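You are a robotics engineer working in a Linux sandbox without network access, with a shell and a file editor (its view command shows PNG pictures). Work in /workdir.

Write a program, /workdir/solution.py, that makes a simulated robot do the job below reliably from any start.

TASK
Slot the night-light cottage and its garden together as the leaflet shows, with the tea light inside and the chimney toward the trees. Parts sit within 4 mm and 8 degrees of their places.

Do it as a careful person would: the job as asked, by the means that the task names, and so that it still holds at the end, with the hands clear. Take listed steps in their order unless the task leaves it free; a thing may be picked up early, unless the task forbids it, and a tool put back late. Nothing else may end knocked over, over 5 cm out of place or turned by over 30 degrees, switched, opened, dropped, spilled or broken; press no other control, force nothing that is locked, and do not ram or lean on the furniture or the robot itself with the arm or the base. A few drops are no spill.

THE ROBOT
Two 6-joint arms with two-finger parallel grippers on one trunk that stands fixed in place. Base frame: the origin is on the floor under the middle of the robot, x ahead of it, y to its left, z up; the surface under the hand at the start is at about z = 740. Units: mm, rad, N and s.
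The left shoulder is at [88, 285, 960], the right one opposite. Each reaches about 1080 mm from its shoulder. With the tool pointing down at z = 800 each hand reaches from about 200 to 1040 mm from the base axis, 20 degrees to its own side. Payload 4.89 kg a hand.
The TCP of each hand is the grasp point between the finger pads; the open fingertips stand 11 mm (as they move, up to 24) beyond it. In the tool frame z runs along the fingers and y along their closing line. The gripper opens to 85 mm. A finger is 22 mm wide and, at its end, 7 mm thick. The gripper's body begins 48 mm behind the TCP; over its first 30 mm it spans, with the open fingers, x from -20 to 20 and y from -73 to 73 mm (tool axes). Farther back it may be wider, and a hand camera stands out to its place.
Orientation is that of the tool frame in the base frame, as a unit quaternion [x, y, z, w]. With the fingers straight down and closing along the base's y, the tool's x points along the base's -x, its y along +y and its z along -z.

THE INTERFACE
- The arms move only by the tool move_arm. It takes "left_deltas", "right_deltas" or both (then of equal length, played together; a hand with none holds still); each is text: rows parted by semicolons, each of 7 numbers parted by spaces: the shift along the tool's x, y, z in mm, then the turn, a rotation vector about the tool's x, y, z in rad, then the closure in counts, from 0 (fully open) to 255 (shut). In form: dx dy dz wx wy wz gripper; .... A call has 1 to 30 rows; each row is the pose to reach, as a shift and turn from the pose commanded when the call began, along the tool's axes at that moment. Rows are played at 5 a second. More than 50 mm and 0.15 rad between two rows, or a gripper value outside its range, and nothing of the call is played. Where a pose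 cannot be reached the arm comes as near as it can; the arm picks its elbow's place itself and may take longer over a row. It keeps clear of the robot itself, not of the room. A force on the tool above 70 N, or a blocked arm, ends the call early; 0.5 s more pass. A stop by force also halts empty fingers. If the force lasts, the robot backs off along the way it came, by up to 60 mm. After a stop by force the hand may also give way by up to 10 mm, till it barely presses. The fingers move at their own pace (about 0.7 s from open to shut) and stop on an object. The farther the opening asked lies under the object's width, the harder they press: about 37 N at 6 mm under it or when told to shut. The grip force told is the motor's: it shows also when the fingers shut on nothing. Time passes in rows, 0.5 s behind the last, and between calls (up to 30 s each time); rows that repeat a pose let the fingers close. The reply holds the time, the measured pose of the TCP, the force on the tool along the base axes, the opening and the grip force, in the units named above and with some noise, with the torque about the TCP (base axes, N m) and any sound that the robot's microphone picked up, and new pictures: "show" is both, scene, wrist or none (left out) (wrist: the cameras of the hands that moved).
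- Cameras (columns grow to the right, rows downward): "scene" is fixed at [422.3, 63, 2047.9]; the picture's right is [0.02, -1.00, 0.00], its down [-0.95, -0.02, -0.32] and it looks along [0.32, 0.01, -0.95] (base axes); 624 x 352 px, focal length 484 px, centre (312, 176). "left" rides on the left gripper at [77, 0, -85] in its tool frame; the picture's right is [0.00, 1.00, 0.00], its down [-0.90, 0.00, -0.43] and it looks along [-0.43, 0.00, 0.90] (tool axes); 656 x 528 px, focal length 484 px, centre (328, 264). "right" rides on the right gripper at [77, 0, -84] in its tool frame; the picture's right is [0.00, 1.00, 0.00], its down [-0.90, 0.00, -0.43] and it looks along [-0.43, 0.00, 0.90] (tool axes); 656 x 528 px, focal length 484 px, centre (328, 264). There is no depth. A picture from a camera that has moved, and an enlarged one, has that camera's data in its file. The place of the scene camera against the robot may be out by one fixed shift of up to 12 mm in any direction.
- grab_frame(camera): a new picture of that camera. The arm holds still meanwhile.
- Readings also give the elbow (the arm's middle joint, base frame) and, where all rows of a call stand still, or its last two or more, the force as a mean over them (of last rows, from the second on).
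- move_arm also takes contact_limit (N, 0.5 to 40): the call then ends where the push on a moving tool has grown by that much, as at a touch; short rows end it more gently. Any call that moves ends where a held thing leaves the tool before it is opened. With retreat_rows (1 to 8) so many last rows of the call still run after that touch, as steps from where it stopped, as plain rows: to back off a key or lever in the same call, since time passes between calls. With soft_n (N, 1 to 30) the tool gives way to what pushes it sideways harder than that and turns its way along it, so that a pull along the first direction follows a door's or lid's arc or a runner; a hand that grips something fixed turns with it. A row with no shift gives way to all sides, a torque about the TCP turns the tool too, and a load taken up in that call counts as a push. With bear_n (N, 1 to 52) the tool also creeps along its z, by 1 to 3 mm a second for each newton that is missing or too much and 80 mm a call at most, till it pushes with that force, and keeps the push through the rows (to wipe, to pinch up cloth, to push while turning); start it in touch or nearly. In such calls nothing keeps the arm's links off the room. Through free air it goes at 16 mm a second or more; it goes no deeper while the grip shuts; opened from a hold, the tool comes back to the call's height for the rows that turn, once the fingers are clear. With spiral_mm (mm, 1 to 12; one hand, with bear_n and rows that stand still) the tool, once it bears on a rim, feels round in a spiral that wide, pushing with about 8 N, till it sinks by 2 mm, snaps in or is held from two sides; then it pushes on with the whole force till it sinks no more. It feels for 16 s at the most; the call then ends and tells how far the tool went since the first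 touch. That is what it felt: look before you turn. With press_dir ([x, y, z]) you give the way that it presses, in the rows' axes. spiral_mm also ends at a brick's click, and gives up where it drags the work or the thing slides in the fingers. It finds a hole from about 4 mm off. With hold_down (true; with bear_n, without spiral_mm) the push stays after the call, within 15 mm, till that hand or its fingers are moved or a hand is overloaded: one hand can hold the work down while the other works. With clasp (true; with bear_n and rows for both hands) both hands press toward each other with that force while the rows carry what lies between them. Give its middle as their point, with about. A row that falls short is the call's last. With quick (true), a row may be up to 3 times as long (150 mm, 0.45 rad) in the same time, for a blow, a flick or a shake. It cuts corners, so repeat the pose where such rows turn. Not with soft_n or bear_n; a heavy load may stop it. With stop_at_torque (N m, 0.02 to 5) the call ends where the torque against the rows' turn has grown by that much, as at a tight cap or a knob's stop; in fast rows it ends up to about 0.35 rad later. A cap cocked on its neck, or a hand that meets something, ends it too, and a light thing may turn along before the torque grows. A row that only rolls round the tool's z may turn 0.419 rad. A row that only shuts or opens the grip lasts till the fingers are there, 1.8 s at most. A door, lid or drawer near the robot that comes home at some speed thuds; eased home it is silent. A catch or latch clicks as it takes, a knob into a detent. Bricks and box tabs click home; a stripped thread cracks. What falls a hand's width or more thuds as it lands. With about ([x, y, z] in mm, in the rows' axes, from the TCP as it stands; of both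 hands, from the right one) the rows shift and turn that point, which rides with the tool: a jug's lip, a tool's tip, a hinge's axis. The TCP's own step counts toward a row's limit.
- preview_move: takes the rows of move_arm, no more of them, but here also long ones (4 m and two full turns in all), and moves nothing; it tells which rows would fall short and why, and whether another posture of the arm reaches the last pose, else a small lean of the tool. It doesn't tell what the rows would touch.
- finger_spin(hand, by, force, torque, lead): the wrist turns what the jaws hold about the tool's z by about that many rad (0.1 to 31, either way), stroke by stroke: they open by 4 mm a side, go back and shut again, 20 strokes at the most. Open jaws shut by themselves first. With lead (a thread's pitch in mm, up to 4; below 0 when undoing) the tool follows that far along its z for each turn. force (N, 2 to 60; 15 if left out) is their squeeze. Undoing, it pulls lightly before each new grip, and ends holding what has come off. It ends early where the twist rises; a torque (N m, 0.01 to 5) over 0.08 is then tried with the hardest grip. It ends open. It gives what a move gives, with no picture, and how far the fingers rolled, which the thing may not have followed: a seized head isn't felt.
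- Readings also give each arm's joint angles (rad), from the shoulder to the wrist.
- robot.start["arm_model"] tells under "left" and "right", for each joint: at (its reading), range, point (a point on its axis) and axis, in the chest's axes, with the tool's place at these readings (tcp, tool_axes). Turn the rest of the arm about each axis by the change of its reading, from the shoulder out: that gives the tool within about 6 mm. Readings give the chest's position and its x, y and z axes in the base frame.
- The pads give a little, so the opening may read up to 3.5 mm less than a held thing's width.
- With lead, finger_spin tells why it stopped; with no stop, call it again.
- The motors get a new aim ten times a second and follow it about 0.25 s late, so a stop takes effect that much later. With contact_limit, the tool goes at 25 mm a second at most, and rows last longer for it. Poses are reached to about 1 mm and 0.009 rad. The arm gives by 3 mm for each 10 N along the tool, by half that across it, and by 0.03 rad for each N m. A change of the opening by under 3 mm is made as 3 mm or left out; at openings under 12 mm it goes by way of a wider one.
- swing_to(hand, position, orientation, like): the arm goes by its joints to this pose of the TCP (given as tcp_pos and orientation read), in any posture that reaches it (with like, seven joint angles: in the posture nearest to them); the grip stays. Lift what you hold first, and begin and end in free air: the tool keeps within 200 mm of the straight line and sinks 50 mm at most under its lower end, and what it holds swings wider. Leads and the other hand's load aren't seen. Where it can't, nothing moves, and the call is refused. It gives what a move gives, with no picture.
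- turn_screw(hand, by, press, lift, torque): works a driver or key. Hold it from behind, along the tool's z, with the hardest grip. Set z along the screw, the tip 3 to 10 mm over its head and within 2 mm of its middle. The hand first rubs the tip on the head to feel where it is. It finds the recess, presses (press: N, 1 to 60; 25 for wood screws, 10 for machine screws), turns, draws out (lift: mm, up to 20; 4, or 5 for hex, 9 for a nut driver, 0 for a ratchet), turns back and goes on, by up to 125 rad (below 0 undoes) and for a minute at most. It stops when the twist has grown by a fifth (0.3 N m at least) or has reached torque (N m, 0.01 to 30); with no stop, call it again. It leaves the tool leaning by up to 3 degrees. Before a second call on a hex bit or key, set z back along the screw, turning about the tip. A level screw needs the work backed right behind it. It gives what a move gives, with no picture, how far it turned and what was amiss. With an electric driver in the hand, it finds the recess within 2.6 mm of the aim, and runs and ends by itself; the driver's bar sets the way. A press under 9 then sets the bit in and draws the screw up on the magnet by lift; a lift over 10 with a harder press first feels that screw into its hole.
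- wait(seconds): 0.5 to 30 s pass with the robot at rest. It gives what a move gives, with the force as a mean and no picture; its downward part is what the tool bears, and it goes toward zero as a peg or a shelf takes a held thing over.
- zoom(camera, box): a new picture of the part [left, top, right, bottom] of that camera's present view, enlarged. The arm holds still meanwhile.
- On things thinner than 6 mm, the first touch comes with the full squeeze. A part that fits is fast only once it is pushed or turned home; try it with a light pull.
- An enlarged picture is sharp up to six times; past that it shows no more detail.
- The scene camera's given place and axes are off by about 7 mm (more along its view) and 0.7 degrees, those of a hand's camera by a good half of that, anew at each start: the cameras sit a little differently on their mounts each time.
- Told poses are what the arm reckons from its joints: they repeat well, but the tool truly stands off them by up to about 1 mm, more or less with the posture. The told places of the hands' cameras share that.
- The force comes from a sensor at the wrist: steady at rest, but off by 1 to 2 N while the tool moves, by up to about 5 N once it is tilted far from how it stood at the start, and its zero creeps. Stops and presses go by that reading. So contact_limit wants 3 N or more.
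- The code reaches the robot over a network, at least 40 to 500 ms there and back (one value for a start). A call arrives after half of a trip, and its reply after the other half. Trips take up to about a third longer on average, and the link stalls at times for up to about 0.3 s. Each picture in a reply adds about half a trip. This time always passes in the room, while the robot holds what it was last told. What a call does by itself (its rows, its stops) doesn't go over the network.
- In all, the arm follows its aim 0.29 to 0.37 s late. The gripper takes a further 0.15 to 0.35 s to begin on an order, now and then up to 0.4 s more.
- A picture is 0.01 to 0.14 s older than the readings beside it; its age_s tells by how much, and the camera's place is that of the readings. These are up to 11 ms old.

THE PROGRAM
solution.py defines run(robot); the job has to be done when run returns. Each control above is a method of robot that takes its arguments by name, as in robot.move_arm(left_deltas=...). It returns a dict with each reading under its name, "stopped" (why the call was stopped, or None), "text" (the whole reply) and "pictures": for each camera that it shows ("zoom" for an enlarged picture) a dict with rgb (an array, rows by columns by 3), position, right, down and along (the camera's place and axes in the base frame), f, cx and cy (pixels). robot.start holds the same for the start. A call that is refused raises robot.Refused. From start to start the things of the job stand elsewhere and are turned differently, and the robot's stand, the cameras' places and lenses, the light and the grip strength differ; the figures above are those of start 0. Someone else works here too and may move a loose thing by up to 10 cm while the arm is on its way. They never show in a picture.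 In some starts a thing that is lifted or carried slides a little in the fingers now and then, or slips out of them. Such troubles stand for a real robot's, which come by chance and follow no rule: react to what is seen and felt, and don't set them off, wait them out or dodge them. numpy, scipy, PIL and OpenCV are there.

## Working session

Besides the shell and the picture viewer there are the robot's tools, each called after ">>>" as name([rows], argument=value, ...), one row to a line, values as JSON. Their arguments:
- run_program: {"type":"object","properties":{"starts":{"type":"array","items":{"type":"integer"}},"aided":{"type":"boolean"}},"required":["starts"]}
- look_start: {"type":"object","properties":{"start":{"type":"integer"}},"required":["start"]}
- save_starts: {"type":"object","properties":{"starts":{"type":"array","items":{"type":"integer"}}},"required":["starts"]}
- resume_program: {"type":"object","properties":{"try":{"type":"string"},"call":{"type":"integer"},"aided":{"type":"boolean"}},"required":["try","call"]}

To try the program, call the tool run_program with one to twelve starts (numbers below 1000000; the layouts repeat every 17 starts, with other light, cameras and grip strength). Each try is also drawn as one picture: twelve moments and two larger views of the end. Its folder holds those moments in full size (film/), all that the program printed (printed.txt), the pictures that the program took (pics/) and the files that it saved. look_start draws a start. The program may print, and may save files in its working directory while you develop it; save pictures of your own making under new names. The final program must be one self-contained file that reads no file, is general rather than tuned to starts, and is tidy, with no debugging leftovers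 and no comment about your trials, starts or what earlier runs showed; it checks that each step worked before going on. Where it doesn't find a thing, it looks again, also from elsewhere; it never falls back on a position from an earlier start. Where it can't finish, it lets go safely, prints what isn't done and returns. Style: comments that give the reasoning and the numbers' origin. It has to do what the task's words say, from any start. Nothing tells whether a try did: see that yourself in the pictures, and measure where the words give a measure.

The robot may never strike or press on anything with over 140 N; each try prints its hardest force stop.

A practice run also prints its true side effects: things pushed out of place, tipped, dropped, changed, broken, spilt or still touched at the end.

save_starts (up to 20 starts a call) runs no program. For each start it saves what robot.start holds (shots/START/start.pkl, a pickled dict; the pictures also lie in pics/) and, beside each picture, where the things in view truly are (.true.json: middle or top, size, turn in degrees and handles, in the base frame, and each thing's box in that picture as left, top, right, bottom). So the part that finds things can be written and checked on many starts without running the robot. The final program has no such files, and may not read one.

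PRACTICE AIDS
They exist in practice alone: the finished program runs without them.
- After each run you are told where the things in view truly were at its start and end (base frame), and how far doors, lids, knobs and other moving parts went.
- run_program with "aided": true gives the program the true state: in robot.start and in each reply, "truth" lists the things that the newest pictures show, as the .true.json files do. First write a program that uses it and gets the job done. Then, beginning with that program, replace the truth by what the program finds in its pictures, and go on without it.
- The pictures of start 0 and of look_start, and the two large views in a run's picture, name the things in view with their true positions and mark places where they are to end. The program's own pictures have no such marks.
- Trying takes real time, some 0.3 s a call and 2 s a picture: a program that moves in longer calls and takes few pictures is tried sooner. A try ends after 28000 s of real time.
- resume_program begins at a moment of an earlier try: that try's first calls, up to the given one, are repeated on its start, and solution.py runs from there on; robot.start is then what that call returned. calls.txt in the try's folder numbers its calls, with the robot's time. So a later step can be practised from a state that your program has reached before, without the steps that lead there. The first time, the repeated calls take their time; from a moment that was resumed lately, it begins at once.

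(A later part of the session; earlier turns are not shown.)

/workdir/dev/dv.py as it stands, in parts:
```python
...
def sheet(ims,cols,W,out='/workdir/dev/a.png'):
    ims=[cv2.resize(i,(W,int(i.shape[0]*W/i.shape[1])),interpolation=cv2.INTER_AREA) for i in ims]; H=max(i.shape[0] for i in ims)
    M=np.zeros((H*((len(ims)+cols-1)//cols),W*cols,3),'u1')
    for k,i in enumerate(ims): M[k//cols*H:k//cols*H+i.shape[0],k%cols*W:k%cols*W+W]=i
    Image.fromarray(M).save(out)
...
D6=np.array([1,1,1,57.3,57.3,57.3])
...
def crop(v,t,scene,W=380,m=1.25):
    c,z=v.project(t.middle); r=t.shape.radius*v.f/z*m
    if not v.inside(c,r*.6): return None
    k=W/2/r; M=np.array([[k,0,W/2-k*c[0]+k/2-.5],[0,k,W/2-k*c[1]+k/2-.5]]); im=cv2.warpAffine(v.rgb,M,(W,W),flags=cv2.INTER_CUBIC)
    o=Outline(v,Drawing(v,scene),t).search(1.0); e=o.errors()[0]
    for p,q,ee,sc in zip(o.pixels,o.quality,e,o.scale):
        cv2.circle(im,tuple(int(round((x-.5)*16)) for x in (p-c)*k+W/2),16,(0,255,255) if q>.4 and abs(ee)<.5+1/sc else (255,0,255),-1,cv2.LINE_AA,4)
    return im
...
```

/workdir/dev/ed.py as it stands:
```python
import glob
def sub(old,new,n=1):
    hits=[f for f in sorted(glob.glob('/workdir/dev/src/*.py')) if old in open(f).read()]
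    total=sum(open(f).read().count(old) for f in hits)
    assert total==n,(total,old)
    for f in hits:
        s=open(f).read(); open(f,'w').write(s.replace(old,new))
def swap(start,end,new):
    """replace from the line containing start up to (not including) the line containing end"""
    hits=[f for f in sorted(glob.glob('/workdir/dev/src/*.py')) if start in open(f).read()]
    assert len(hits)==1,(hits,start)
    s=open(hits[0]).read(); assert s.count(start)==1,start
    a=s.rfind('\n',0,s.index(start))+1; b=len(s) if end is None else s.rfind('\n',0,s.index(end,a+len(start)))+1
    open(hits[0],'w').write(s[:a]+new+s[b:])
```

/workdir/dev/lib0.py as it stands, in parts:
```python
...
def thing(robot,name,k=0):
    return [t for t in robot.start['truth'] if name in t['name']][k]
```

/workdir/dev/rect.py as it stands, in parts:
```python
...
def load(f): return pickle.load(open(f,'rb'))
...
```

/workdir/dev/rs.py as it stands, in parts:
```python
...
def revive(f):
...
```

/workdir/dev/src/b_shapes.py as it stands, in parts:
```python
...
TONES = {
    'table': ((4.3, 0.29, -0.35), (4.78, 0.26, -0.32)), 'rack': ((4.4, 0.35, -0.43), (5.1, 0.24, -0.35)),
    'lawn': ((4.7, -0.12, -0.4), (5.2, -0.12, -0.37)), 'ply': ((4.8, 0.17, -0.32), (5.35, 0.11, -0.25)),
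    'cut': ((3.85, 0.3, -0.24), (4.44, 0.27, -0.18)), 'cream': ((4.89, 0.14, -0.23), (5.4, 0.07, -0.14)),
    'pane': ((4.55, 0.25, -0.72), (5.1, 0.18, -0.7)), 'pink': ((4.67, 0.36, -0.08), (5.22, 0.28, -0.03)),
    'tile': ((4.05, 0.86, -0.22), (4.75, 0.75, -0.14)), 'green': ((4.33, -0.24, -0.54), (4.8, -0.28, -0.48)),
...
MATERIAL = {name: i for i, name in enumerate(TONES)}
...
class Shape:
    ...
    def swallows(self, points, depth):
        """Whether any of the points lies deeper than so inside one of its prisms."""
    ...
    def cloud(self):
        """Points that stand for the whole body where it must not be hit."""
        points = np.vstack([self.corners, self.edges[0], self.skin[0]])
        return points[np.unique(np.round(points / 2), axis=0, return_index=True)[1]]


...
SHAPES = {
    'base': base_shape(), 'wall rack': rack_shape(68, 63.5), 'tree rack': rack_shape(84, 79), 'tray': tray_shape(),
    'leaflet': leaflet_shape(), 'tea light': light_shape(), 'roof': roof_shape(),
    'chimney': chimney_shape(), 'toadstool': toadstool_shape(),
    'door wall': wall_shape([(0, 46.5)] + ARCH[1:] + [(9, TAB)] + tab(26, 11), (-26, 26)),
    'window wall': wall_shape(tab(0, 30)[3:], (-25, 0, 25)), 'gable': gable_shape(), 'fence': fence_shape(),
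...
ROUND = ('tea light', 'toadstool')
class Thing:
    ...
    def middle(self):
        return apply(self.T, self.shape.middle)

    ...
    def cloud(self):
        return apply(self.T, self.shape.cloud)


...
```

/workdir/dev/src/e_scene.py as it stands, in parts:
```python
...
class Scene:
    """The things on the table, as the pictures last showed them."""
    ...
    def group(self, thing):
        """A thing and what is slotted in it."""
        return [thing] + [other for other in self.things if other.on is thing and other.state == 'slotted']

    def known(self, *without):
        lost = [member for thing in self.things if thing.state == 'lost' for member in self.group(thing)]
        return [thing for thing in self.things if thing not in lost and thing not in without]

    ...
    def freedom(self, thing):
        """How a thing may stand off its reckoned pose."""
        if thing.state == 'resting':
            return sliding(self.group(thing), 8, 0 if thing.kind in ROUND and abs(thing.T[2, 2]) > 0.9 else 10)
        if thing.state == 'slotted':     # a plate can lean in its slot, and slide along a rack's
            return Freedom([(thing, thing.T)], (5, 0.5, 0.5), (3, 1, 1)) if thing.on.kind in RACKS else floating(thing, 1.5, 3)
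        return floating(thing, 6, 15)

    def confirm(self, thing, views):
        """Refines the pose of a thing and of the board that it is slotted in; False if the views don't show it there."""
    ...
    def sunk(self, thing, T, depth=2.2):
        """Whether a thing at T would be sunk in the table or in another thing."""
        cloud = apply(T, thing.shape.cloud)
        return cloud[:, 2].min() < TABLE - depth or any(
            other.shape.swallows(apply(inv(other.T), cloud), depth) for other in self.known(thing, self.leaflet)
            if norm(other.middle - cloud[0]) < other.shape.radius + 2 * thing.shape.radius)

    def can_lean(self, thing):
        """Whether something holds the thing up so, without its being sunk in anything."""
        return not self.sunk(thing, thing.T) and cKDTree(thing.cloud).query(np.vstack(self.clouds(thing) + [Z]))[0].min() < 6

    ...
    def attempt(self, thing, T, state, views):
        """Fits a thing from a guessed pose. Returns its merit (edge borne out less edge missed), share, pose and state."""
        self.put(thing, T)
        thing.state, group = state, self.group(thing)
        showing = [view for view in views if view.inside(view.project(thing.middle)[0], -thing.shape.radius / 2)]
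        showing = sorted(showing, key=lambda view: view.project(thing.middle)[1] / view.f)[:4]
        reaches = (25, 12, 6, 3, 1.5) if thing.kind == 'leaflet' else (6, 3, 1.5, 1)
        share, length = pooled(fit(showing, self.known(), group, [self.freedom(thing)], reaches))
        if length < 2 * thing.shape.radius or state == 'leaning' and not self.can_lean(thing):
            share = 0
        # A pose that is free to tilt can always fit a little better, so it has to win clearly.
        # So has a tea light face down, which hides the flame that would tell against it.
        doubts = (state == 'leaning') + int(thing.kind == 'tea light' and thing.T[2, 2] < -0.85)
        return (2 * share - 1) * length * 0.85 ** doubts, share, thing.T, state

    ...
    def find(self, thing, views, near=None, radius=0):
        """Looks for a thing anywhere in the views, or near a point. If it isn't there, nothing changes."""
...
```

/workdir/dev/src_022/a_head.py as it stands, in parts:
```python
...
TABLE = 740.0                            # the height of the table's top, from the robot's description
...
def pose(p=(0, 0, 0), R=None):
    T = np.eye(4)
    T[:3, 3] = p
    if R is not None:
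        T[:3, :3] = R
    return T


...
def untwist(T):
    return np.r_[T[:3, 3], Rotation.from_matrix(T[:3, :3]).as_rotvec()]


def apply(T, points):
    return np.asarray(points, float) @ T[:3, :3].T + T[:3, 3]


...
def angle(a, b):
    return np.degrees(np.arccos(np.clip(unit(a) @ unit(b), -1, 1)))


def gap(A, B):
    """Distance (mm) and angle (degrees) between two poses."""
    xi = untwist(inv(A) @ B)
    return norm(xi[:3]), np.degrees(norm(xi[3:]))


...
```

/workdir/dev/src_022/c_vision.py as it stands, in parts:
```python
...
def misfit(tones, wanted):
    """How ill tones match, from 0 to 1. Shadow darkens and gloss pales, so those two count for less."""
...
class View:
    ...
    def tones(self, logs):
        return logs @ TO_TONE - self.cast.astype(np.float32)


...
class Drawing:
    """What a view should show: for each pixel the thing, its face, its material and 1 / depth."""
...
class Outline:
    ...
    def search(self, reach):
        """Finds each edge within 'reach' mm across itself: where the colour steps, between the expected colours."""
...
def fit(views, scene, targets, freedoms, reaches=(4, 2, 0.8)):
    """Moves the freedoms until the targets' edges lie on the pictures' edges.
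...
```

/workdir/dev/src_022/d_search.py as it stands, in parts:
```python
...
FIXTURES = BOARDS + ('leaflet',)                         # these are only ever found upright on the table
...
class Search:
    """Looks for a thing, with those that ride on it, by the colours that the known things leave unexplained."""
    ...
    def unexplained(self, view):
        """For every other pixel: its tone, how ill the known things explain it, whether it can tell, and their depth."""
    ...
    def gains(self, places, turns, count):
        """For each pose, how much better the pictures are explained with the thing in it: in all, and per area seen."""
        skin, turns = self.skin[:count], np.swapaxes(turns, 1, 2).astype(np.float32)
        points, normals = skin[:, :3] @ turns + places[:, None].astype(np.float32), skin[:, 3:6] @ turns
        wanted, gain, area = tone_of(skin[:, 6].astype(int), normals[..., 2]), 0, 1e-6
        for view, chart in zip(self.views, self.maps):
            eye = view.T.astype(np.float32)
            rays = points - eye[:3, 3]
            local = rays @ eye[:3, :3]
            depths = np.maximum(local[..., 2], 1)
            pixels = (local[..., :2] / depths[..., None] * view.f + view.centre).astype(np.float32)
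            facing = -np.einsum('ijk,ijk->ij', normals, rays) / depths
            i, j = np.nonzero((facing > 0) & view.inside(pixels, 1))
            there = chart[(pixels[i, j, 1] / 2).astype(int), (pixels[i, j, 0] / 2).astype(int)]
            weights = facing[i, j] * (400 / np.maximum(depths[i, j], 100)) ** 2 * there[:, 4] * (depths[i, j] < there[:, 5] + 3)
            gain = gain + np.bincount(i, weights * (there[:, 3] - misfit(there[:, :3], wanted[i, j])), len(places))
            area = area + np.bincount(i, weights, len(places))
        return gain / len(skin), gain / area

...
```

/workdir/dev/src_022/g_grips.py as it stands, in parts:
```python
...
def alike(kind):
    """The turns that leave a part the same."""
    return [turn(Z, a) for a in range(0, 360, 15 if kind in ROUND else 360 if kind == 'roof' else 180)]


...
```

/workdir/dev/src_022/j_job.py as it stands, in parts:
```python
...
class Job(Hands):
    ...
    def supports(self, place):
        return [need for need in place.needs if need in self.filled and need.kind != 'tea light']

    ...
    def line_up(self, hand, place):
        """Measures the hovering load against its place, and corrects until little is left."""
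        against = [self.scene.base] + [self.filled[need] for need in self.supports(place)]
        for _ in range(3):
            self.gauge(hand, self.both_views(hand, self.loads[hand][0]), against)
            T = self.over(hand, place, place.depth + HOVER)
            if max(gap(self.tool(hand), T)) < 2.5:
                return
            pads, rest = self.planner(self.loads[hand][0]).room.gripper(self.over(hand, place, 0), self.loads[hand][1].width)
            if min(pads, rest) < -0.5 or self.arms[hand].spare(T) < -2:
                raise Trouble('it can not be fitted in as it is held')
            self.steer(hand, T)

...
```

```bash
cd /workdir/dev && cat > t24.py <<'EOF'
from rs import *
import os
R='../runs/023_start131'
fs=sorted(glob.glob(R+'/pics/*.png'))
L=open(R+'/calls.txt').read().split('\n')
# pictures are numbered by their own counter; list those near the roof attempts
for f in fs:
    d=json.load(open(f[:-4]+'.json'))
print(d.keys())
print([os.path.basename(f)[:-4] for f in fs if 255<int(os.path.basename(f)[:3])<300])
print(L[195:212])
EOF
python3 t24.py; ls ../runs/023_start131/*.pkl | grep -v step | xargs -n1 basename | tr '\n' ' '
```

```text
dict_keys(['position', 'right', 'down', 'along', 'f', 'cx', 'cy', 'age_s'])
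['259_left', '260_zoom', '262_left', '263_zoom', '266_left', '267_zoom', '273_left', '274_zoom', '279_left', '280_right', '282_left', '283_zoom', '289_left', '290_zoom', '292_left', '293_zoom', '296_left', '297_zoom']
['196 477.2 s grab_frame', '197 477.4 s grab_frame', '198 480.1 s move_arm', '199 480.2 s grab_frame', '200 480.4 s zoom', '201 482.1 s move_arm', '202 482.2 s grab_frame', '203 482.4 s zoom', '204 483.8 s move_arm', '205 484.9 s move_arm', '206 486.0 s move_arm', '207 487.7 s move_arm', '208 505.0 s move_arm', '209 505.1 s grab_frame', '210 505.3 s zoom', '211 507.4 s move_arm', '212 507.6 s grab_frame']
end_0656.pkl find_0643.pkl trouble_0237.pkl trouble_0278.pkl trouble_0319.pkl weak_0068.pkl world_0035.pkl 
```

```bash
cd /workdir/dev && cat > t24.py <<'EOF'
from rs import *
import os
R='../runs/023_start131'
fs=sorted(glob.glob(R+'/pics/*.png'))
L=[l.split() for l in open(R+'/calls.txt').read().split('\n') if l]
shots=[int(l[0]) for l in L if l[3] in('grab_frame','zoom')]
fs=[f for f in fs if not os.path.basename(f).startswith('000')]
print(len(shots),len(fs))
m=dict(zip(shots,fs))
sheet([np.array(Image.open(m[k]).convert('RGB')) for k in (179,180,202,203,209,210)],3,560)
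EOF
python3 t24.py
```

```text
224 224
```

View /workdir/dev/a.png

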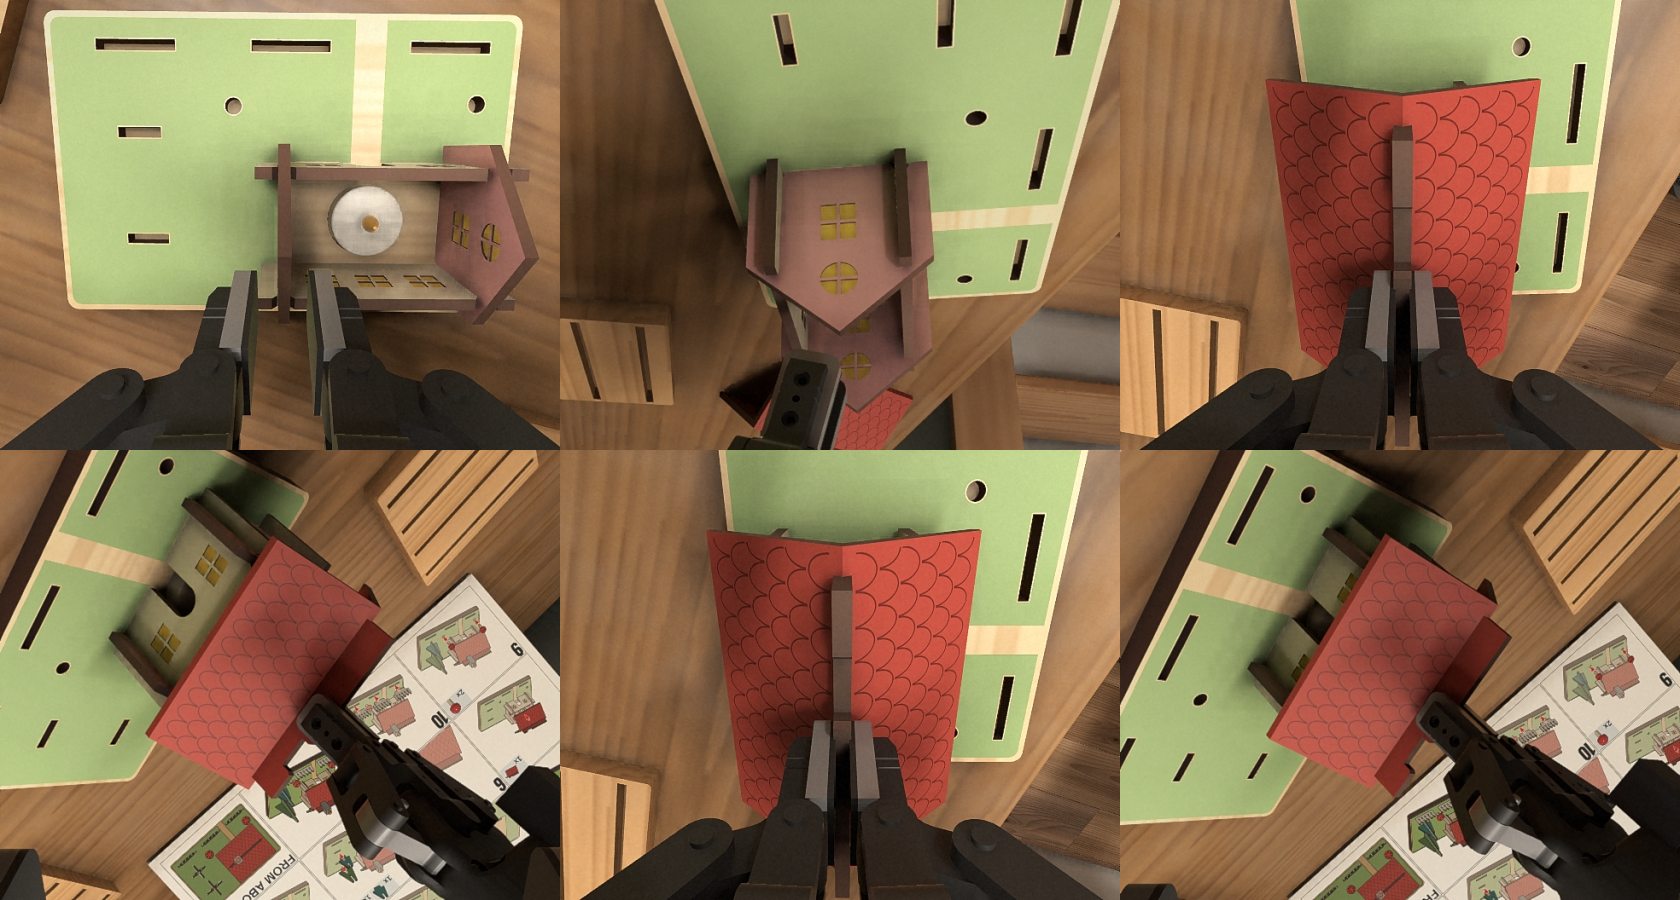

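```bash
cd /workdir && python3 - <<'EOF'
import glob,re,numpy as np,collections
D=collections.defaultdict(list)
for f in glob.glob('runs/02[123]_*/log.txt'):
    place=None
    for l in open(f):
        if '=====' in l: place=l.split('===== ')[1].strip()
        m=re.search(r' gauge (.*) slid',l)
        if m and 'TROUBLE' not in l:
            s=[tuple(map(float,x.split('/'))) for x in m.group(1).split()]
            if len(s)>2 and s[0][0]>.7: D[place]+=s[2:]
for k,v in D.items():
    v=np.array(v); print(k,len(v),'share',np.percentile(v[:,0],[0,5,25,50,95]).round(2),'len',np.percentile(v[:,1],[0,5,25,50,95]).round())
EOF
cd dev; python3 -c "
from dv import *
print({k:round(s.radius) for k,s in SHAPES.items()})"; sed -n '/def hunt/,/def review/p' src/h_mover.py
```

```text
outer gable 64 share [0.84 0.86 0.89 0.91 0.95] len [ 597.  746.  945. 1015. 1235.]
inner gable 66 share [0.83 0.86 0.88 0.9  0.93] len [562. 705. 824. 870. 985.]
roof 98 share [0.36 0.64 0.76 0.86 0.98] len [ 76.  91. 105. 127. 247.]
chimney 33 share [0.87 0.88 0.93 0.94 0.97] len [ 831.  835.  871.  911. 1414.]
teal crown 31 share [0.85 0.89 0.92 0.93 0.96] len [281. 286. 326. 351. 379.]
green crown 35 share [0.81 0.85 0.91 0.93 0.95] len [289. 363. 380. 419. 486.]
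{'base': 144, 'wall rack': 102, 'tree rack': 113, 'tray': 93, 'leaflet': 263, 'tea light': 25, 'roof': 85, 'chimney': 26, 'toadstool': 17, 'door wall': 65, 'window wall': 65, 'gable': 58, 'fence': 33, 'teal stem': 29, 'green stem': 38, 'teal crown': 41, 'green crown': 52}
    def hunt(self, thing):
        """Looks for a thing round where it last was, then all over the table from one side and another."""
        scene, thing.state = self.scene, 'lost'
        spot = np.r_[thing.middle[:2], TABLE + BASE_TOP]
        if within_arms(spot):
            patch = spot + [(x, y, 4) for x in range(-90, 91, 5) for y in range(-90, 91, 5)]
            views = self.look(patch, 3, 200)
            scene.refresh(views)
            if scene.find(thing, views, spot, 250):
                return
        for swing in (0, 25):
            views = self.survey(swing)
            scene.refresh(views)
            if scene.find(thing, views):
                return
        raise Trouble('the %s was not found' % thing.kind)

    def review(self, thing):
```

```bash
cd /workdir/dev && cat > t25.py <<'EOF'
from rs import *
R='../runs/023_start123/'
j2,vs2,t2=revive(R+'find_0676.pkl'); print(t2.T,t2.middle,len(vs2))
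ims=[crop(v,t2,j2.scene.known(),400,2.0) for v in vs2[:4]]
for n in ('0549','0591'):
    j,vs,t=revive(R+'find_%s.pkl'%n); t.T=t2.T; t.state='leaning'
    print(n,len(vs),[tuple(np.round(fit([v],j.scene.known(),[t],[],(1.5,))[0],2)) for v in vs], fit(vs,j.scene.known(),[t],[j.scene.freedom(t)],(6,3,1.5,1)), j.scene.can_lean(t))
    ims+=[crop(v,t,j.scene.known(),400,2.0) for v in vs[:4]]
sheet([i for i in ims if i is not None],3,400)
EOF
python3 t25.py
```

```text
[[   0.02   -0.9    -0.44  840.32]
 [   1.      0.02    0.01 -283.75]
 [   0.     -0.44    0.9   752.59]
 [   0.      0.      0.      1.  ]] [ 832.24 -283.64  768.95] 3
0549 3 [(np.float64(0.87), np.float64(398.42)), (np.float64(0.95), np.float64(344.33)), (np.float64(0.76), np.float64(376.24))] [(np.float64(0.8492174866795509), np.float64(1083.1812572838335))] True
0591 3 [(np.float64(0.87), np.float64(377.84)), (np.float64(0.94), np.float64(394.01)), (np.float64(0.75), np.float64(307.24))] [(np.float64(0.850221241416791), np.float64(1063.4713929384575))] True
```

View /workdir/dev/a.png

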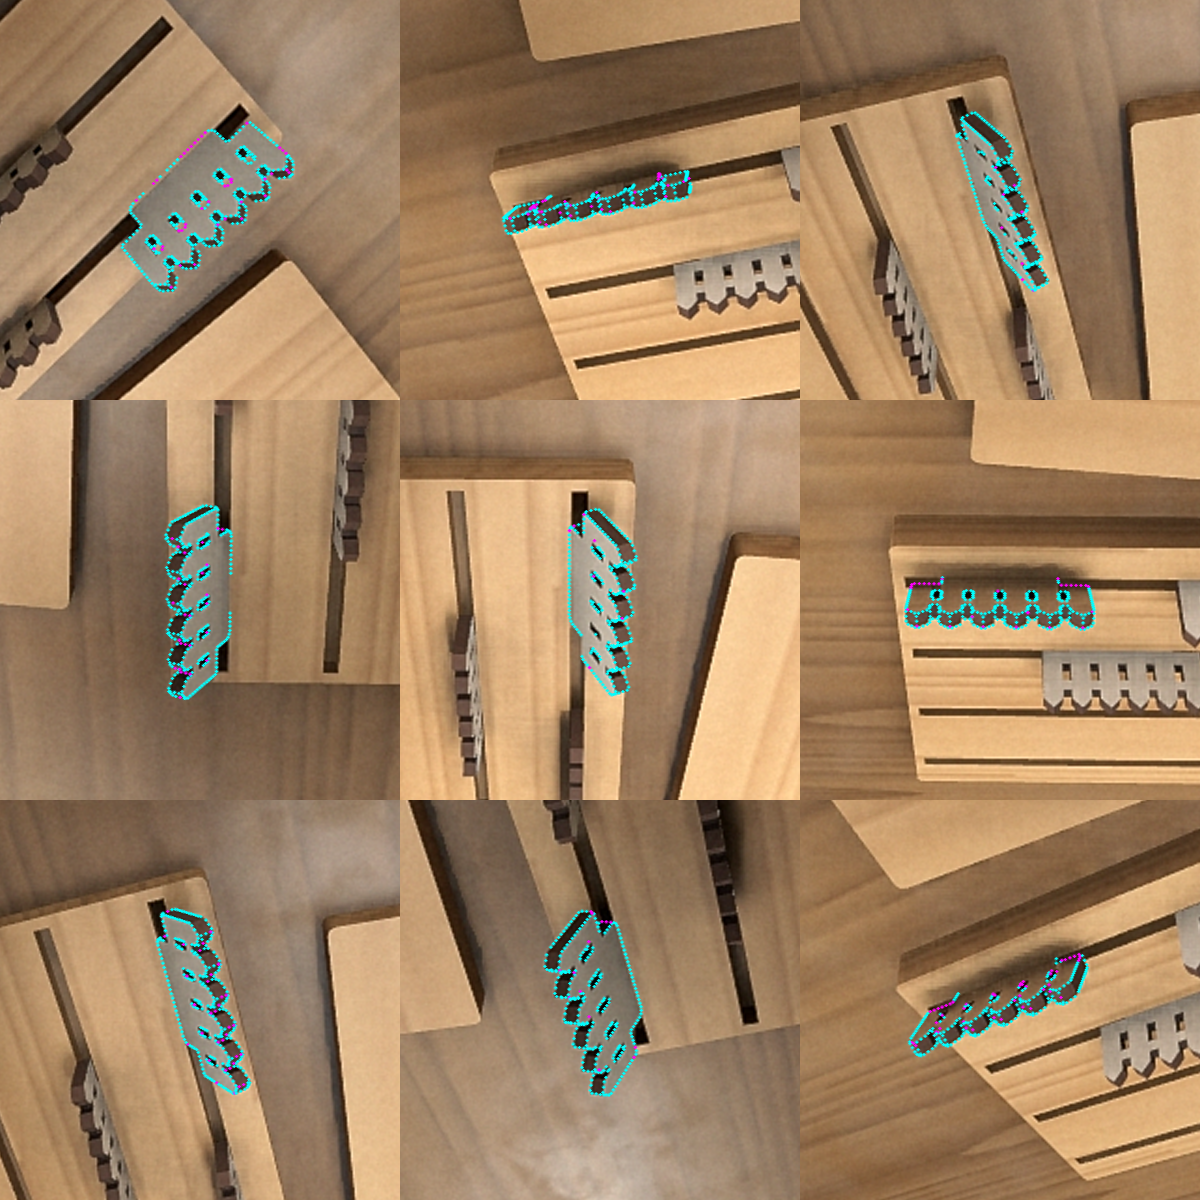

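```bash
cd /workdir/dev && cat > t26.py <<'EOF'
from rs import *
R='../runs/023_start123/'
j2,vs2,t2=revive(R+'find_0676.pkl'); true=t2.T
def err(T,th): return min((tuple(np.round(gap(T@s@pose(th.shape.middle),true@pose(th.shape.middle)))) for s in alike(th.kind)),key=lambda e:e[1])
old=Scene.attempt
def att(s,th,T,st,v):
    r=old(s,th,T,st,v); a,b=err(T,th),err(r[2],th)
    if a[0]<40: print('   ',round(r[0]),round(r[1],2),st,'from',*a,'to',*b)
    return r
Scene.attempt=att
for n in ('0549','0591','0633'):
    j,vs,t=revive(R+'find_%s.pkl'%n)
    spot=np.r_[t.middle[:2],756]
    s=Search(vs,j.scene.known(t),[t],spot,250)
    print(n,'gain at truth',s.gains(apply(true,t.shape.middle)[None],true[None,:3,:3],300),len(s.spots))
    t0=time.time(); print(j.scene.find(t,vs,spot,250),time.time()-t0)
EOF
python3 t26.py
```

```text
0549 gain at truth (array([0.03]), array([0.02])) 9183
    -227 0.34 leaning from 10.0 26.0 to 10.0 26.0
False 2.1332104206085205
0591 gain at truth (array([0.03]), array([0.03])) 9994
    -356 0.28 leaning from 10.0 26.0 to 11.0 25.0
False 1.1910216808319092
0633 gain at truth (array([0.06]), array([0.05])) 9061
    -135 0.41 leaning from 10.0 26.0 to 10.0 27.0
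False 1.48020601272583
```

```bash
cd /workdir/dev && cat > t27.py <<'EOF'
from rs import *
R='../runs/023_start123/'
j2,vs2,t2=revive(R+'find_0676.pkl'); true=t2.T
j,vs,t=revive(R+'find_0549.pkl'); spot=np.r_[t.middle[:2],756]
s=Search(vs,j.scene.known(t),[t],spot,250); t.T=true; t.state='leaning'
for v,ch in zip(vs,s.maps):
    D=Drawing(v,j.scene.known()); raw=s.unexplained(v); code=D.code[::2,::2]
    for m in ('picket','cut'):
        k=(D.owners[code]==D.things.index(t))&(D.materials[code]==MATERIAL[m])
        print(m,k.sum(),'seen',np.median(ch[k][:,:3],0),'want',np.median(D.tones[code][k],0),'misfit %.2f'%misfit(ch[k][:,:3],D.tones[code][k]).mean(),'wrong raw %.2f less crowd %.2f'%(raw[k][:,3].mean(),ch[k][:,3].mean()))
print(TONES['picket'],TONES['cut'],TONES['rack'],TONES['table'])
EOF
python3 t27.py
```

```text
picket 450 seen [ 4.98  0.09 -0.13] want [ 5.25  0.07 -0.1 ] misfit 0.16 wrong raw 0.61 less crowd 0.58
cut 254 seen [ 4.25  0.24 -0.2 ] want [ 4.22  0.28 -0.2 ] misfit 0.32 wrong raw 0.43 less crowd 0.39
picket 406 seen [ 5.27  0.08 -0.11] want [ 5.25  0.07 -0.1 ] misfit 0.08 wrong raw 0.61 less crowd 0.58
cut 250 seen [ 4.67  0.25 -0.19] want [ 4.22  0.28 -0.2 ] misfit 0.51 wrong raw 0.49 less crowd 0.46
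picket 394 seen [ 4.68  0.28 -0.34] want [ 5.05  0.11 -0.14] misfit 0.80 wrong raw 0.16 less crowd 0.16
cut 241 seen [ 4.62  0.27 -0.26] want [ 4.22  0.28 -0.2 ] misfit 0.46 wrong raw 0.31 less crowd 0.31
((5.05, 0.11, -0.14), (5.5, 0.02, -0.05)) ((3.85, 0.3, -0.24), (4.44, 0.27, -0.18)) ((4.4, 0.35, -0.43), (5.1, 0.24, -0.35)) ((4.3, 0.29, -0.35), (4.78, 0.26, -0.32))
```

```bash
cd /workdir/dev && ls ../runs/0{18,19,20,21,22,23}_*/find_*.pkl 2>/dev/null | wc -l; cat > bench_find.py <<'EOF'
# re-finds, with no prior pose, the loose parts that earlier runs found after a drop
import sys
from rs import *
variant=sys.argv[1]
if len(sys.argv)>2: exec(open(sys.argv[2]).read(),globals())
res={}
files=sorted(f for r in ('017','018','019','020','021','022','023') for f in glob.glob('../runs/%s_*/find_*.pkl'%r))
for n,f in enumerate(files):
    try: j,vs,t=revive(f)
    except Exception as e: continue
    if t.kind in FIXTURES: continue
    true=t.T
    if t.state=='lost':
        if 'start123' not in f or t.kind!='fence' or len(vs)>3: continue
        true=revive('../runs/023_start123/find_0676.pkl')[2].T
    elif fit(vs,j.scene.known(),[t],[],(1.5,))[0][0]<.6: continue
    mid=apply(true,t.shape.middle); t.state,t.on='lost',None; t.T=pose(mid+(10,10,150))
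    t0=time.time(); ok=j.scene.find(t,vs,np.r_[mid[:2],756],250)
    d=norm(t.middle-mid); a=angle(t.T[:3,2],true[:3,2]) if t.kind in ROUND else min(gap(t.T@s,true)[1] for s in alike(t.kind))
    res[f]=(t.kind,ok,ok and d<4 and a<15,round(d),round(a),time.time()-t0,len(vs))
pickle.dump(res,open('bench_%s.pkl'%variant,'wb'))
print(variant,len(res),'found',sum(r[1] for r in res.values()),'right',sum(r[2] for r in res.values()),'time %.1f'%np.mean([r[5] for r in res.values()]))
for f,r in res.items():
    if not r[2]: print('  ',f[8:],*r[:5],r[6])
EOF
export OMP_NUM_THREADS=1 OPENBLAS_NUM_THREADS=1
cp -r src /tmp/src_base
(timeout 570 python3 bench_find.py base > o1.txt 2>&1 &) ; sleep 8
python3 - <<'EOF'
from ed import *
sub("""            gain = gain + np.bincount(i, weights * (there""","""            weights *= np.where(normals[i, j, 2] < -0.15, 0.25, 1)       # an overhanging face takes on the colour of what is under it
            gain = gain + np.bincount(i, weights * (there""")
EOF
timeout 560 python3 bench_find.py over > o2.txt 2>&1; sleep 5; cat o1.txt o2.txt
```

```text
211
```

```bash
cd /workdir/dev && export OMP_NUM_THREADS=1 OPENBLAS_NUM_THREADS=1; sleep 15; cat o1.txt o2.txt; pgrep -af bench_find
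cat > v_base.py <<'EOF'
exec(open('/tmp/src_base/d_search.py').read(),globals())
EOF
nohup python3 bench_find.py base v_base.py > o1.txt 2>&1 &
nohup python3 bench_find.py over > o2.txt 2>&1 &
sleep 540; cat o1.txt o2.txt
```

```text
(no output)
```

```bash
cd /workdir/dev && for i in $(seq 56); do pgrep -f bench_find.py >/dev/null || break; sleep 10; done; cat o1.txt o2.txt
```

```text
base 185 found 176 right 159 time 4.9
   017_start71/find_0188.pkl tea light False False 168 90 2
   017_start71/find_0203.pkl tea light True False 6 0 1
   017_start71/find_0213.pkl tea light False False 168 90 1
   017_start76/find_0434.pkl toadstool True False 2 17 2
   017_start76/find_0501.pkl toadstool True False 15 155 3
   017_start76/find_0513.pkl toadstool True False 11 98 2
   017_start76/find_0539.pkl tea light True False 5 0 2
   017_start76/find_0548.pkl tea light True False 4 1 2
   017_start76/find_0559.pkl tea light True False 5 1 2
   017_start76/find_0571.pkl tea light True False 4 1 2
   017_start76/find_0581.pkl tea light True False 5 1 2
   017_start76/find_0591.pkl tea light True False 5 1 2
   017_start76/find_0601.pkl tea light True False 5 1 2
   017_start81/find_0058.pkl tea light True False 14 173 3
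   018_start69/find_0374.pkl teal stem False False 178 124 2
   018_start75/find_0270.pkl gable False False 192 87 2
   018_start83/find_0047.pkl toadstool True False 13 22 1
   021_start107/find_0376.pkl toadstool True False 5 44 2
   022_start116/find_0048.pkl tea light True False 10 176 1
   022_start117/find_0235.pkl gable False False 192 41 8
   023_start116/find_0048.pkl toadstool True False 18 71 1
   023_start123/find_0339.pkl green stem True False 9 1 8
   023_start123/find_0345.pkl green stem False False 187 105 2
   023_start123/find_0549.pkl fence False False 169 92 3
   023_start123/find_0591.pkl fence False False 169 92 3
   023_start123/find_0633.pkl fence False False 169 92 3
over 185 found 176 right 159 time 4.8
   017_start71/find_0188.pkl tea light False False 168 90 2
   017_start71/find_0203.pkl tea light True False 6 0 1
   017_start71/find_0213.pkl tea light False False 168 90 1
   017_start76/find_0434.pkl toadstool True False 2 17 2
   017_start76/find_0501.pkl toadstool True False 15 155 3
   017_start76/find_0513.pkl toadstool True False 11 98 2
   017_start76/find_0539.pkl tea light True False 5 0 2
   017_start76/find_0548.pkl tea light True False 4 1 2
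   017_start76/find_0559.pkl tea light True False 5 1 2
   017_start76/find_0571.pkl tea light True False 4 1 2
   017_start76/find_0581.pkl tea light True False 5 1 2
   017_start76/find_0591.pkl tea light True False 5 1 2
   017_start76/find_0601.pkl tea light True False 5 1 2
   017_start81/find_0058.pkl tea light True False 14 173 3
   018_start69/find_0374.pkl teal stem False False 178 124 2
   018_start75/find_0270.pkl gable False False 192 87 2
   018_start83/find_0047.pkl toadstool True False 13 22 1
   021_start107/find_0376.pkl toadstool True False 5 44 2
   022_start116/find_0048.pkl tea light True False 10 176 1
   022_start117/find_0235.pkl gable False False 192 41 8
   023_start116/find_0048.pkl toadstool True False 18 71 1
   023_start123/find_0339.pkl green stem True False 9 1 8
   023_start123/find_0345.pkl green stem False False 187 105 2
   023_start123/find_0549.pkl fence False False 169 92 3
   023_start123/find_0591.pkl fence False False 169 92 3
   023_start123/find_0633.pkl fence False False 169 92 3
```

```bash
cd /workdir/dev && diff /tmp/src_base/d_search.py src/d_search.py; python3 t26.py; cat > t28.py <<'EOF'
from rs import *
ims=[]
old=Scene.attempt
def att(s,th,T,st,v):
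    r=old(s,th,T,st,v)
    if r[1]>.5: print('   ',round(r[0]),round(r[1],2),r[3],'tilt %d'%angle(r[2][:3,2],Z),apply(r[2],th.shape.middle))
    return r
Scene.attempt=att
for f in ('017_start81/find_0058.pkl','022_start116/find_0048.pkl'):
    j,vs,t=revive('../runs/'+f); mid=t.middle; print(f,mid,t.state,angle(t.T[:3,2],Z))
    ims+=[crop(v,t,j.scene.known(),300,2.0) for v in vs[:2]]
    t.state,t.on='lost',None; t.T=pose(mid+(10,10,150)); j.scene.find(t,vs,np.r_[mid[:2],756],250)
    ims+=[crop(v,t,j.scene.known(),300,2.0) for v in vs[:2]]
sheet([i for i in ims if i is not None],4,300)
EOF
python3 t28.py
```

```text
73a74
>             weights *= np.where(normals[i, j, 2] < -0.15, 0.25, 1)       # an overhanging face takes on the colour of what is under it
0549 gain at truth (array([0.13]), array([0.13])) 9183
    -227 0.34 leaning from 10.0 26.0 to 10.0 26.0
False 2.07741641998291
0591 gain at truth (array([0.11]), array([0.1])) 9994
    -356 0.28 leaning from 10.0 26.0 to 11.0 25.0
False 1.0837347507476807
0633 gain at truth (array([0.16]), array([0.16])) 9061
    -135 0.41 leaning from 10.0 26.0 to 10.0 27.0
False 1.4668145179748535
017_start81/find_0058.pkl [700.98 -89.49 762.09] leaning 36.59716530800352
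    35 0.53 resting tilt 136 [705.17 -96.68 752.73]
    354 0.79 resting tilt 136 [701.48 -99.71 752.73]
    307 0.76 resting tilt 136 [700.33 -99.65 752.73]
    341 0.78 resting tilt 136 [701.13 -99.66 752.73]
022_start116/find_0048.pkl [855.07  51.44 756.63] leaning 176.4695148606649
    171 0.99 resting tilt 0 [854.18  52.06 767.02]
    171 0.98 resting tilt 0 [854.19  52.08 767.02]
    167 0.98 resting tilt 0 [854.2   52.09 767.02]
    172 0.98 resting tilt 0 [854.19  52.1  767.02]
    164 0.97 resting tilt 0 [854.2   52.06 767.02]
    162 0.96 resting tilt 0 [854.19  52.04 767.02]
    164 0.98 leaning tilt 176 [854.74  51.37 756.43]
    171 0.98 resting tilt 0 [854.21  52.11 767.02]
```

View /workdir/dev/a.png

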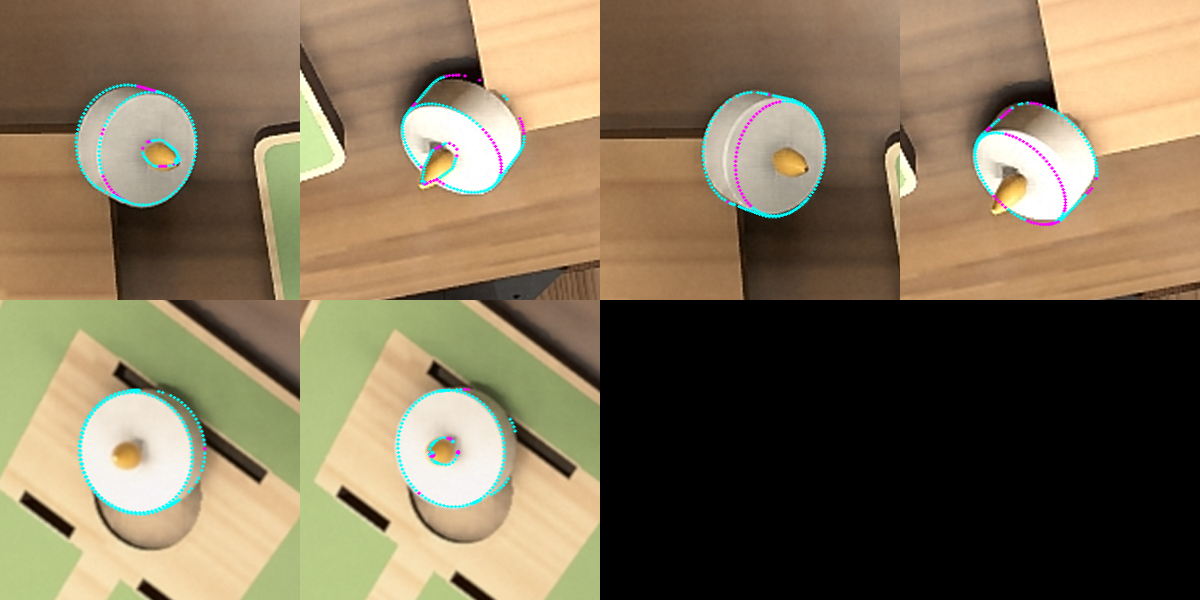

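```bash
cd /workdir/dev && cat > t28.py <<'EOF'
from rs import *
old=Scene.attempt
def att(s,th,T,st,v):
    r=old(s,th,T,st,v)
    if angle(T[:3,2],true[:3,2])<25: print('   ',round(r[0]),round(r[1],2),r[3],'from',apply(T,th.shape.middle),'tilt %d'%angle(r[2][:3,2],Z),apply(r[2],th.shape.middle),_F,s.sunk(th,r[2]))
    return r
_f=fit; _F=[]
def fit(*a,**k):
    r=_f(*a,**k); _F[:]=np.round(r,2).tolist(); return r
Scene.attempt=att
j,vs,t=revive('../runs/017_start81/find_0058.pkl'); mid=t.middle; true=t.T
print(mid,j.scene.attempt(t,true,'leaning',vs)[:2])
t.state,t.on='lost',None; t.T=pose(mid+(10,10,150)); j.scene.find(t,vs,np.r_[mid[:2],756],250)
Scene.attempt=old
R='../runs/023_start123/'
true=revive(R+'find_0676.pkl')[2].T
for variant in ('over','base'):
    if variant=='base': exec(open('/tmp/src_base/d_search.py').read(),globals())
    for n in ('0549','0591','0633'):
        out=[]
        for r in (45,60,90):
            j,vs,t=revive(R+'find_%s.pkl'%n); spot=np.r_[t.middle[:2],756]
            out.append((j.scene.find(t,vs,spot,r),round(norm(t.middle-apply(true,t.shape.middle)))))
        print(variant,n,out)
EOF
python3 t28.py
```

```text
    -511 0 leaning from [700.98 -89.49 762.09] tilt 36 [700.97 -89.49 762.08] [] True
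[700.98 -89.49 762.09] (np.float64(-510.6640889068561), 0)
    -506 0 leaning from [701.67 -87.65 765.27] tilt 36 [701.02 -89.47 762.23] [] True
over 0549 [(True, 0), (True, 0), (True, 0)]
over 0591 [(True, 0), (True, 0), (True, 0)]
over 0633 [(True, 0), (True, 0), (True, 0)]
base 0549 [(True, 0), (True, 0), (True, 0)]
base 0591 [(True, 0), (True, 0), (True, 0)]
base 0633 [(True, 0), (True, 0), (True, 0)]
```

```bash
cd /workdir/dev && cp /tmp/src_base/d_search.py src/d_search.py && cat > t28.py <<'EOF'
from rs import *
j,vs,t=revive('../runs/017_start81/find_0058.pkl'); S=j.scene
print('low',t.cloud[:,2].min(),[(d,S.sunk(t,t.T,d)) for d in (1,2.2,3,4,5,6)])
tray=[x for x in S.things if x.kind=='tray'][0]; print(tray.middle,tray.shape.high,fit(vs,S.known(),[tray],[],(1.5,)))
print([ (o.kind) for o in S.known(t) if o.shape.swallows(apply(inv(o.T),t.cloud),2.2)])
b=tray.T; print(S.confirm(tray,vs),untwist(inv(b)@tray.T)*D6,[(d,S.sunk(t,t.T,d)) for d in (1,2.2,3,4,5,6)])
EOF
python3 t28.py; sed -n '/def swallows/,/^$/p' src/b_shapes.py; grep -n "tray" src/b_shapes.py | cut -c1-200; grep -n "81/" /dev/null; grep -n "" ../runs/017_start81/log.txt | sed -n 3,14p | cut -c1-200
```

```text
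low 737.5299494713786 [(1, np.True_), (2.2, np.True_), (3, False), (4, False), (5, False), (6, False)]
[ 738.29 -189.46  747.5 ] [84. 42. 15.] [(np.float64(0.8978399674705904), np.float64(1727.9944779825607))]
[]
True [-0.7   0.44  0.    0.   -0.    0.04] [(1, np.True_), (2.2, np.True_), (3, False), (4, False), (5, False), (6, False)]
    def swallows(self, points, depth):
        """Whether any of the points lies deeper than so inside one of its prisms."""
        for frame, (outline, *holes), low, high in self.prisms:
            local = apply(inv(frame), points)
            between_faces = np.abs(local[:, 2] - (low + high) / 2) < (high - low) / 2 - depth
            for p in local[between_faces, :2].tolist():
                if cv2.pointPolygonTest(outline, p, True) > depth and all(cv2.pointPolygonTest(hole, p, True) < -depth for hole in holes):
                    return True
        return False

273:def tray_shape():
287:    'base': base_shape(), 'wall rack': rack_shape(68, 63.5), 'tree rack': rack_shape(84, 79), 'tray': tray_shape(),
3:  90 #32 bearings [array([ 1.3,  0.3,  1.3,  0.2, -0.1, -0.2]), array([-3.5,  1.7,  5. ,  0.2, -0. ,  0.4])] [('base', 'r', 760, 76), ('leafle', 'r', 1149, 130), ('wall r', 'r', 920, 314), ('tree r'
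4:  90 #32 ===== tea light
5: 139 #38 take tea light resting [ 792.8 -105.2  757. ] tilt 180 right cost 22 tool tilt 44 w 38
6: 159 #44  closed 36.9 off [-0.3  0.  -0.4] [-1.8, -1.1, -0.5]
7: 161 #45 HAND_OVER right
8: 177 #49 FORCED DROP tea light at [731.1 -55.5 914.9]
9: 180 #50 TROUBLE in play the tea light slipped out of the fingers 0.53/150 | None [48.5, 29.6]
10: 180 #50 HUNT tea light
11: 205 #58  find tea light True leaning [ -30.   -33.9 -153. ] tilt 36
12: 228 #64 take tea light leaning [700.4 -89.6 762.7] tilt 34 left cost 26 tool tilt 34 w 38
13: 245 #70  closed 37.2 off [-0.1  0.8 -0.1] [-0.6, 0.5, -0.5]
14: 261 #76  gauge 0.84/300 slid [-1.2  0.5 -0.6  0.3  2.6  0.4]
```

```bash
cd /workdir/dev && python3 - <<'EOF'
from ed import *
sub("""        return cloud[:, 2].min() < TABLE - depth or any(
""","""        # Seen from above, a height is the least sure measure, so the table is allowed 1.5 mm more.
        return cloud[:, 2].min() < TABLE - depth - 1.5 or any(
""")
sub("thing.kind == 'tea light' and thing.T[2, 2] < -0.85","thing.kind == 'tea light' and thing.T[2, 2] < -0.5")
sub("""            if scene.find(thing, views, spot, 250):
                return
""","""            # A narrow search first: its guesses lie closer together, which a small part caught aslant needs.
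            if any(scene.find(thing, views, spot, radius) for radius in (70, 250)):
                return
""")
sub("""        against = [self.scene.base] + [self.filled[need] for need in self.supports(place)]
""","""        # The roof hides the gables, so for it their poses as they were fitted have to do.
        against = [self.scene.base] + [self.filled[need] for need in self.supports(place) if place.kind != 'roof']
""")
EOF
cd /workdir; python3 - <<'EOF'
import glob,re,numpy as np,collections
D=collections.defaultdict(list)
for f in glob.glob('runs/02[0123]_*/log.txt'):
    on=False
    for l in open(f):
        if 'INSPECT' in l: on=True
        if '=====' in l: on=False
        m=re.search(r' seat (.*) (True|False) \[(.*)\] (\S+)/(\d+)',l)
        if m and on:
            v=np.array(m.group(3).split(),float); D[m.group(1)].append((float(m.group(4)),int(m.group(5)),np.linalg.norm(v[:3]),np.linalg.norm(v[3:])))
for k,v in D.items():
    v=np.array(v); print('%-12s'%k,len(v),'share',np.sort(v[:,0])[:3],'len',v[:,1].min(),'mm',np.sort(v[:,2])[-3:].round(1),'deg',np.sort(v[:,3])[-3:].round(1))
EOF
grep -l "no longer sits" runs/0[12]*/printed.txt; grep -n "" runs/023_start116/log.txt | sed -n 4,32p | cut -c1-160
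```

```text
door wall    32 share [0.64 0.64 0.66] len 280.0 mm [0.7 0.7 1.4] deg [0.6 0.6 0.7]
inner gable  29 share [0.44 0.59 0.6 ] len 257.0 mm [0.9 1.1 6.6] deg [1.6 2.3 6.9]
roof         33 share [0.86 0.87 0.87] len 2881.0 mm [1.  1.  1.2] deg [0.6 0.6 0.6]
chimney      33 share [0.88 0.89 0.9 ] len 780.0 mm [1.3 1.4 1.4] deg [0.8 0.9 1.2]
teal stem    33 share [0.82 0.83 0.84] len 394.0 mm [0.5 0.5 0.5] deg [0.6 0.7 0.8]
green stem   33 share [0.82 0.83 0.87] len 494.0 mm [0.5 0.5 0.6] deg [0.4 0.8 1.3]
teal crown   33 share [0.86 0.87 0.88] len 590.0 mm [0.8 0.8 0.9] deg [0.9 1.  1.2]
green crown  33 share [0.81 0.85 0.87] len 713.0 mm [0.9 0.9 0.9] deg [1.2 1.2 1.4]
toadstool 1  33 share [0.83 0.83 0.84] len 143.0 mm [0.7 0.7 0.8] deg [0. 0. 0.]
toadstool 2  33 share [0.86 0.87 0.87] len 162.0 mm [0.5 0.6 0.8] deg [0. 0. 0.]
fence 1      33 share [0.72 0.73 0.74] len 942.0 mm [0.5 0.6 0.6] deg [0.5 0.5 0.7]
fence 2      33 share [0.71 0.72 0.73] len 915.0 mm [0.5 0.5 0.5] deg [0.6 0.7 0.7]
fence 3      33 share [0.74 0.74 0.74] len 966.0 mm [0.5 0.5 0.5] deg [0.6 0.6 0.7]
window wall  5 share [0.81 0.81 0.81] len 261.0 mm [0.3 0.3 0.4] deg [0.4 0.5 0.6]
outer gable  8 share [0.52 0.55 0.57] len 260.0 mm [0.7 0.7 0.9] deg [0.5 0.6 1.1]
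runs/014_start17/printed.txt
runs/014_start22/printed.txt
runs/023_start131/printed.txt
4: 144 #38 DRAG base
5: 160 #42   tap off [-0.   0.1  3.3] lean 0 [0.3, -0.3, 1.0] stopped in row 11 (left hand): the force on the tool changed
6: 167 #43   press off [7.3 1.9 0.2] lean 1 [12.8, 6.0, 30.1] None
7: 185 #48  find toadstool True resting [-19.1   0.8  -7.9] tilt 70
8: 185 #48  moved base [ 5.3 -2.7  0.  -0.   0.  -2. ]
9: 185 #48  moved tea light [ 1.1 -4.5  0.   0.   0.   0. ]
10: 185 #48  moved toadstool [  28.1  -24.7   22.3 -101.4   80.2  116.6]
11: 185 #48  dragged base True wanted [-30. -20.   0.] went [-26.3 -22.4   0. ] resting
12: 185 #48 ===== tea light
13: 217 #54  moved base [-2.2 -1.2 -0.  -0.  -0.  -0.1]
14: 217 #54  moved tea light [-2.3  2.1  0.   0.   0.   0. ]
15: 217 #54 take tea light resting [863.7  45.8 767. ] tilt 0 left cost 12 tool tilt 0 w 38
16: 235 #60  closed 37.1 off [0.1 0.5 0.2] [0.1, 0.8, 0.5]
17: 246 #65  find toadstool True resting [-4.4 13.5  0. ] tilt 71
18: 246 #65  moved toadstool [-13.2 -14.6  -2.8  16.5  22.9 152.7]
19: 246 #65  gauge 0.85/268 slid [-1.6 -0.1  2.9  0.4  1.6 -0.2]
20: 260 #68  gauge 0.73/255 0.94/1959 slid [-1.4 -0.3  2.5  1.2 -1.1 -0.4]
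21: 260 #68 TROUBLE in fit_in it can not be fitted in as it is held 0.73/255 0.94/1959 | None [37.1, 85.3]
22: 260 #68 SET_DOWN left
23: 296 #78 take tea light resting [752.8 235.5 757. ] tilt 0 left cost 6 tool tilt 0 w 38
24: 316 #84  closed 36.7 off [ 0.2 -0.1  0.3] [0.1, 0.2, 0.4]
25: 329 #89  gauge 0.80/311 slid [ 0.7 -0.6 -3.1 -0.4  1.5 -0.4]
26: 334 #92  gauge 0.77/289 0.95/2137 slid [-1.1 -0.3  2.  -0.9 -0.9  2.2]
27: 338 #95  gauge 0.39/250 0.94/2030 slid [ 0.3 -0.   0.2  0.6 -0.9  0.7]
28: 347 #99   touch [ 0.4 -0.4  0.3 -0.  -0.  -0. ] [0.0, 0.3, 0.3] the force on the tool changed by as much as w depth 6.0
29: 352 #103  seat tea light True [ 0.7 -0.1 -0.1 -0.3  0.5 -0. ] 0.96/2753
30: 352 #103 ===== door wall
31: 368 #107 take door wall slotted [838.  251.6 777.6] tilt 0 left cost 8 tool tilt 0 w 5.0
32: 385 #113  closed 4.7 off [-0.1 -0.4 -0.2] [1.5, 0.5, 0.6]
```

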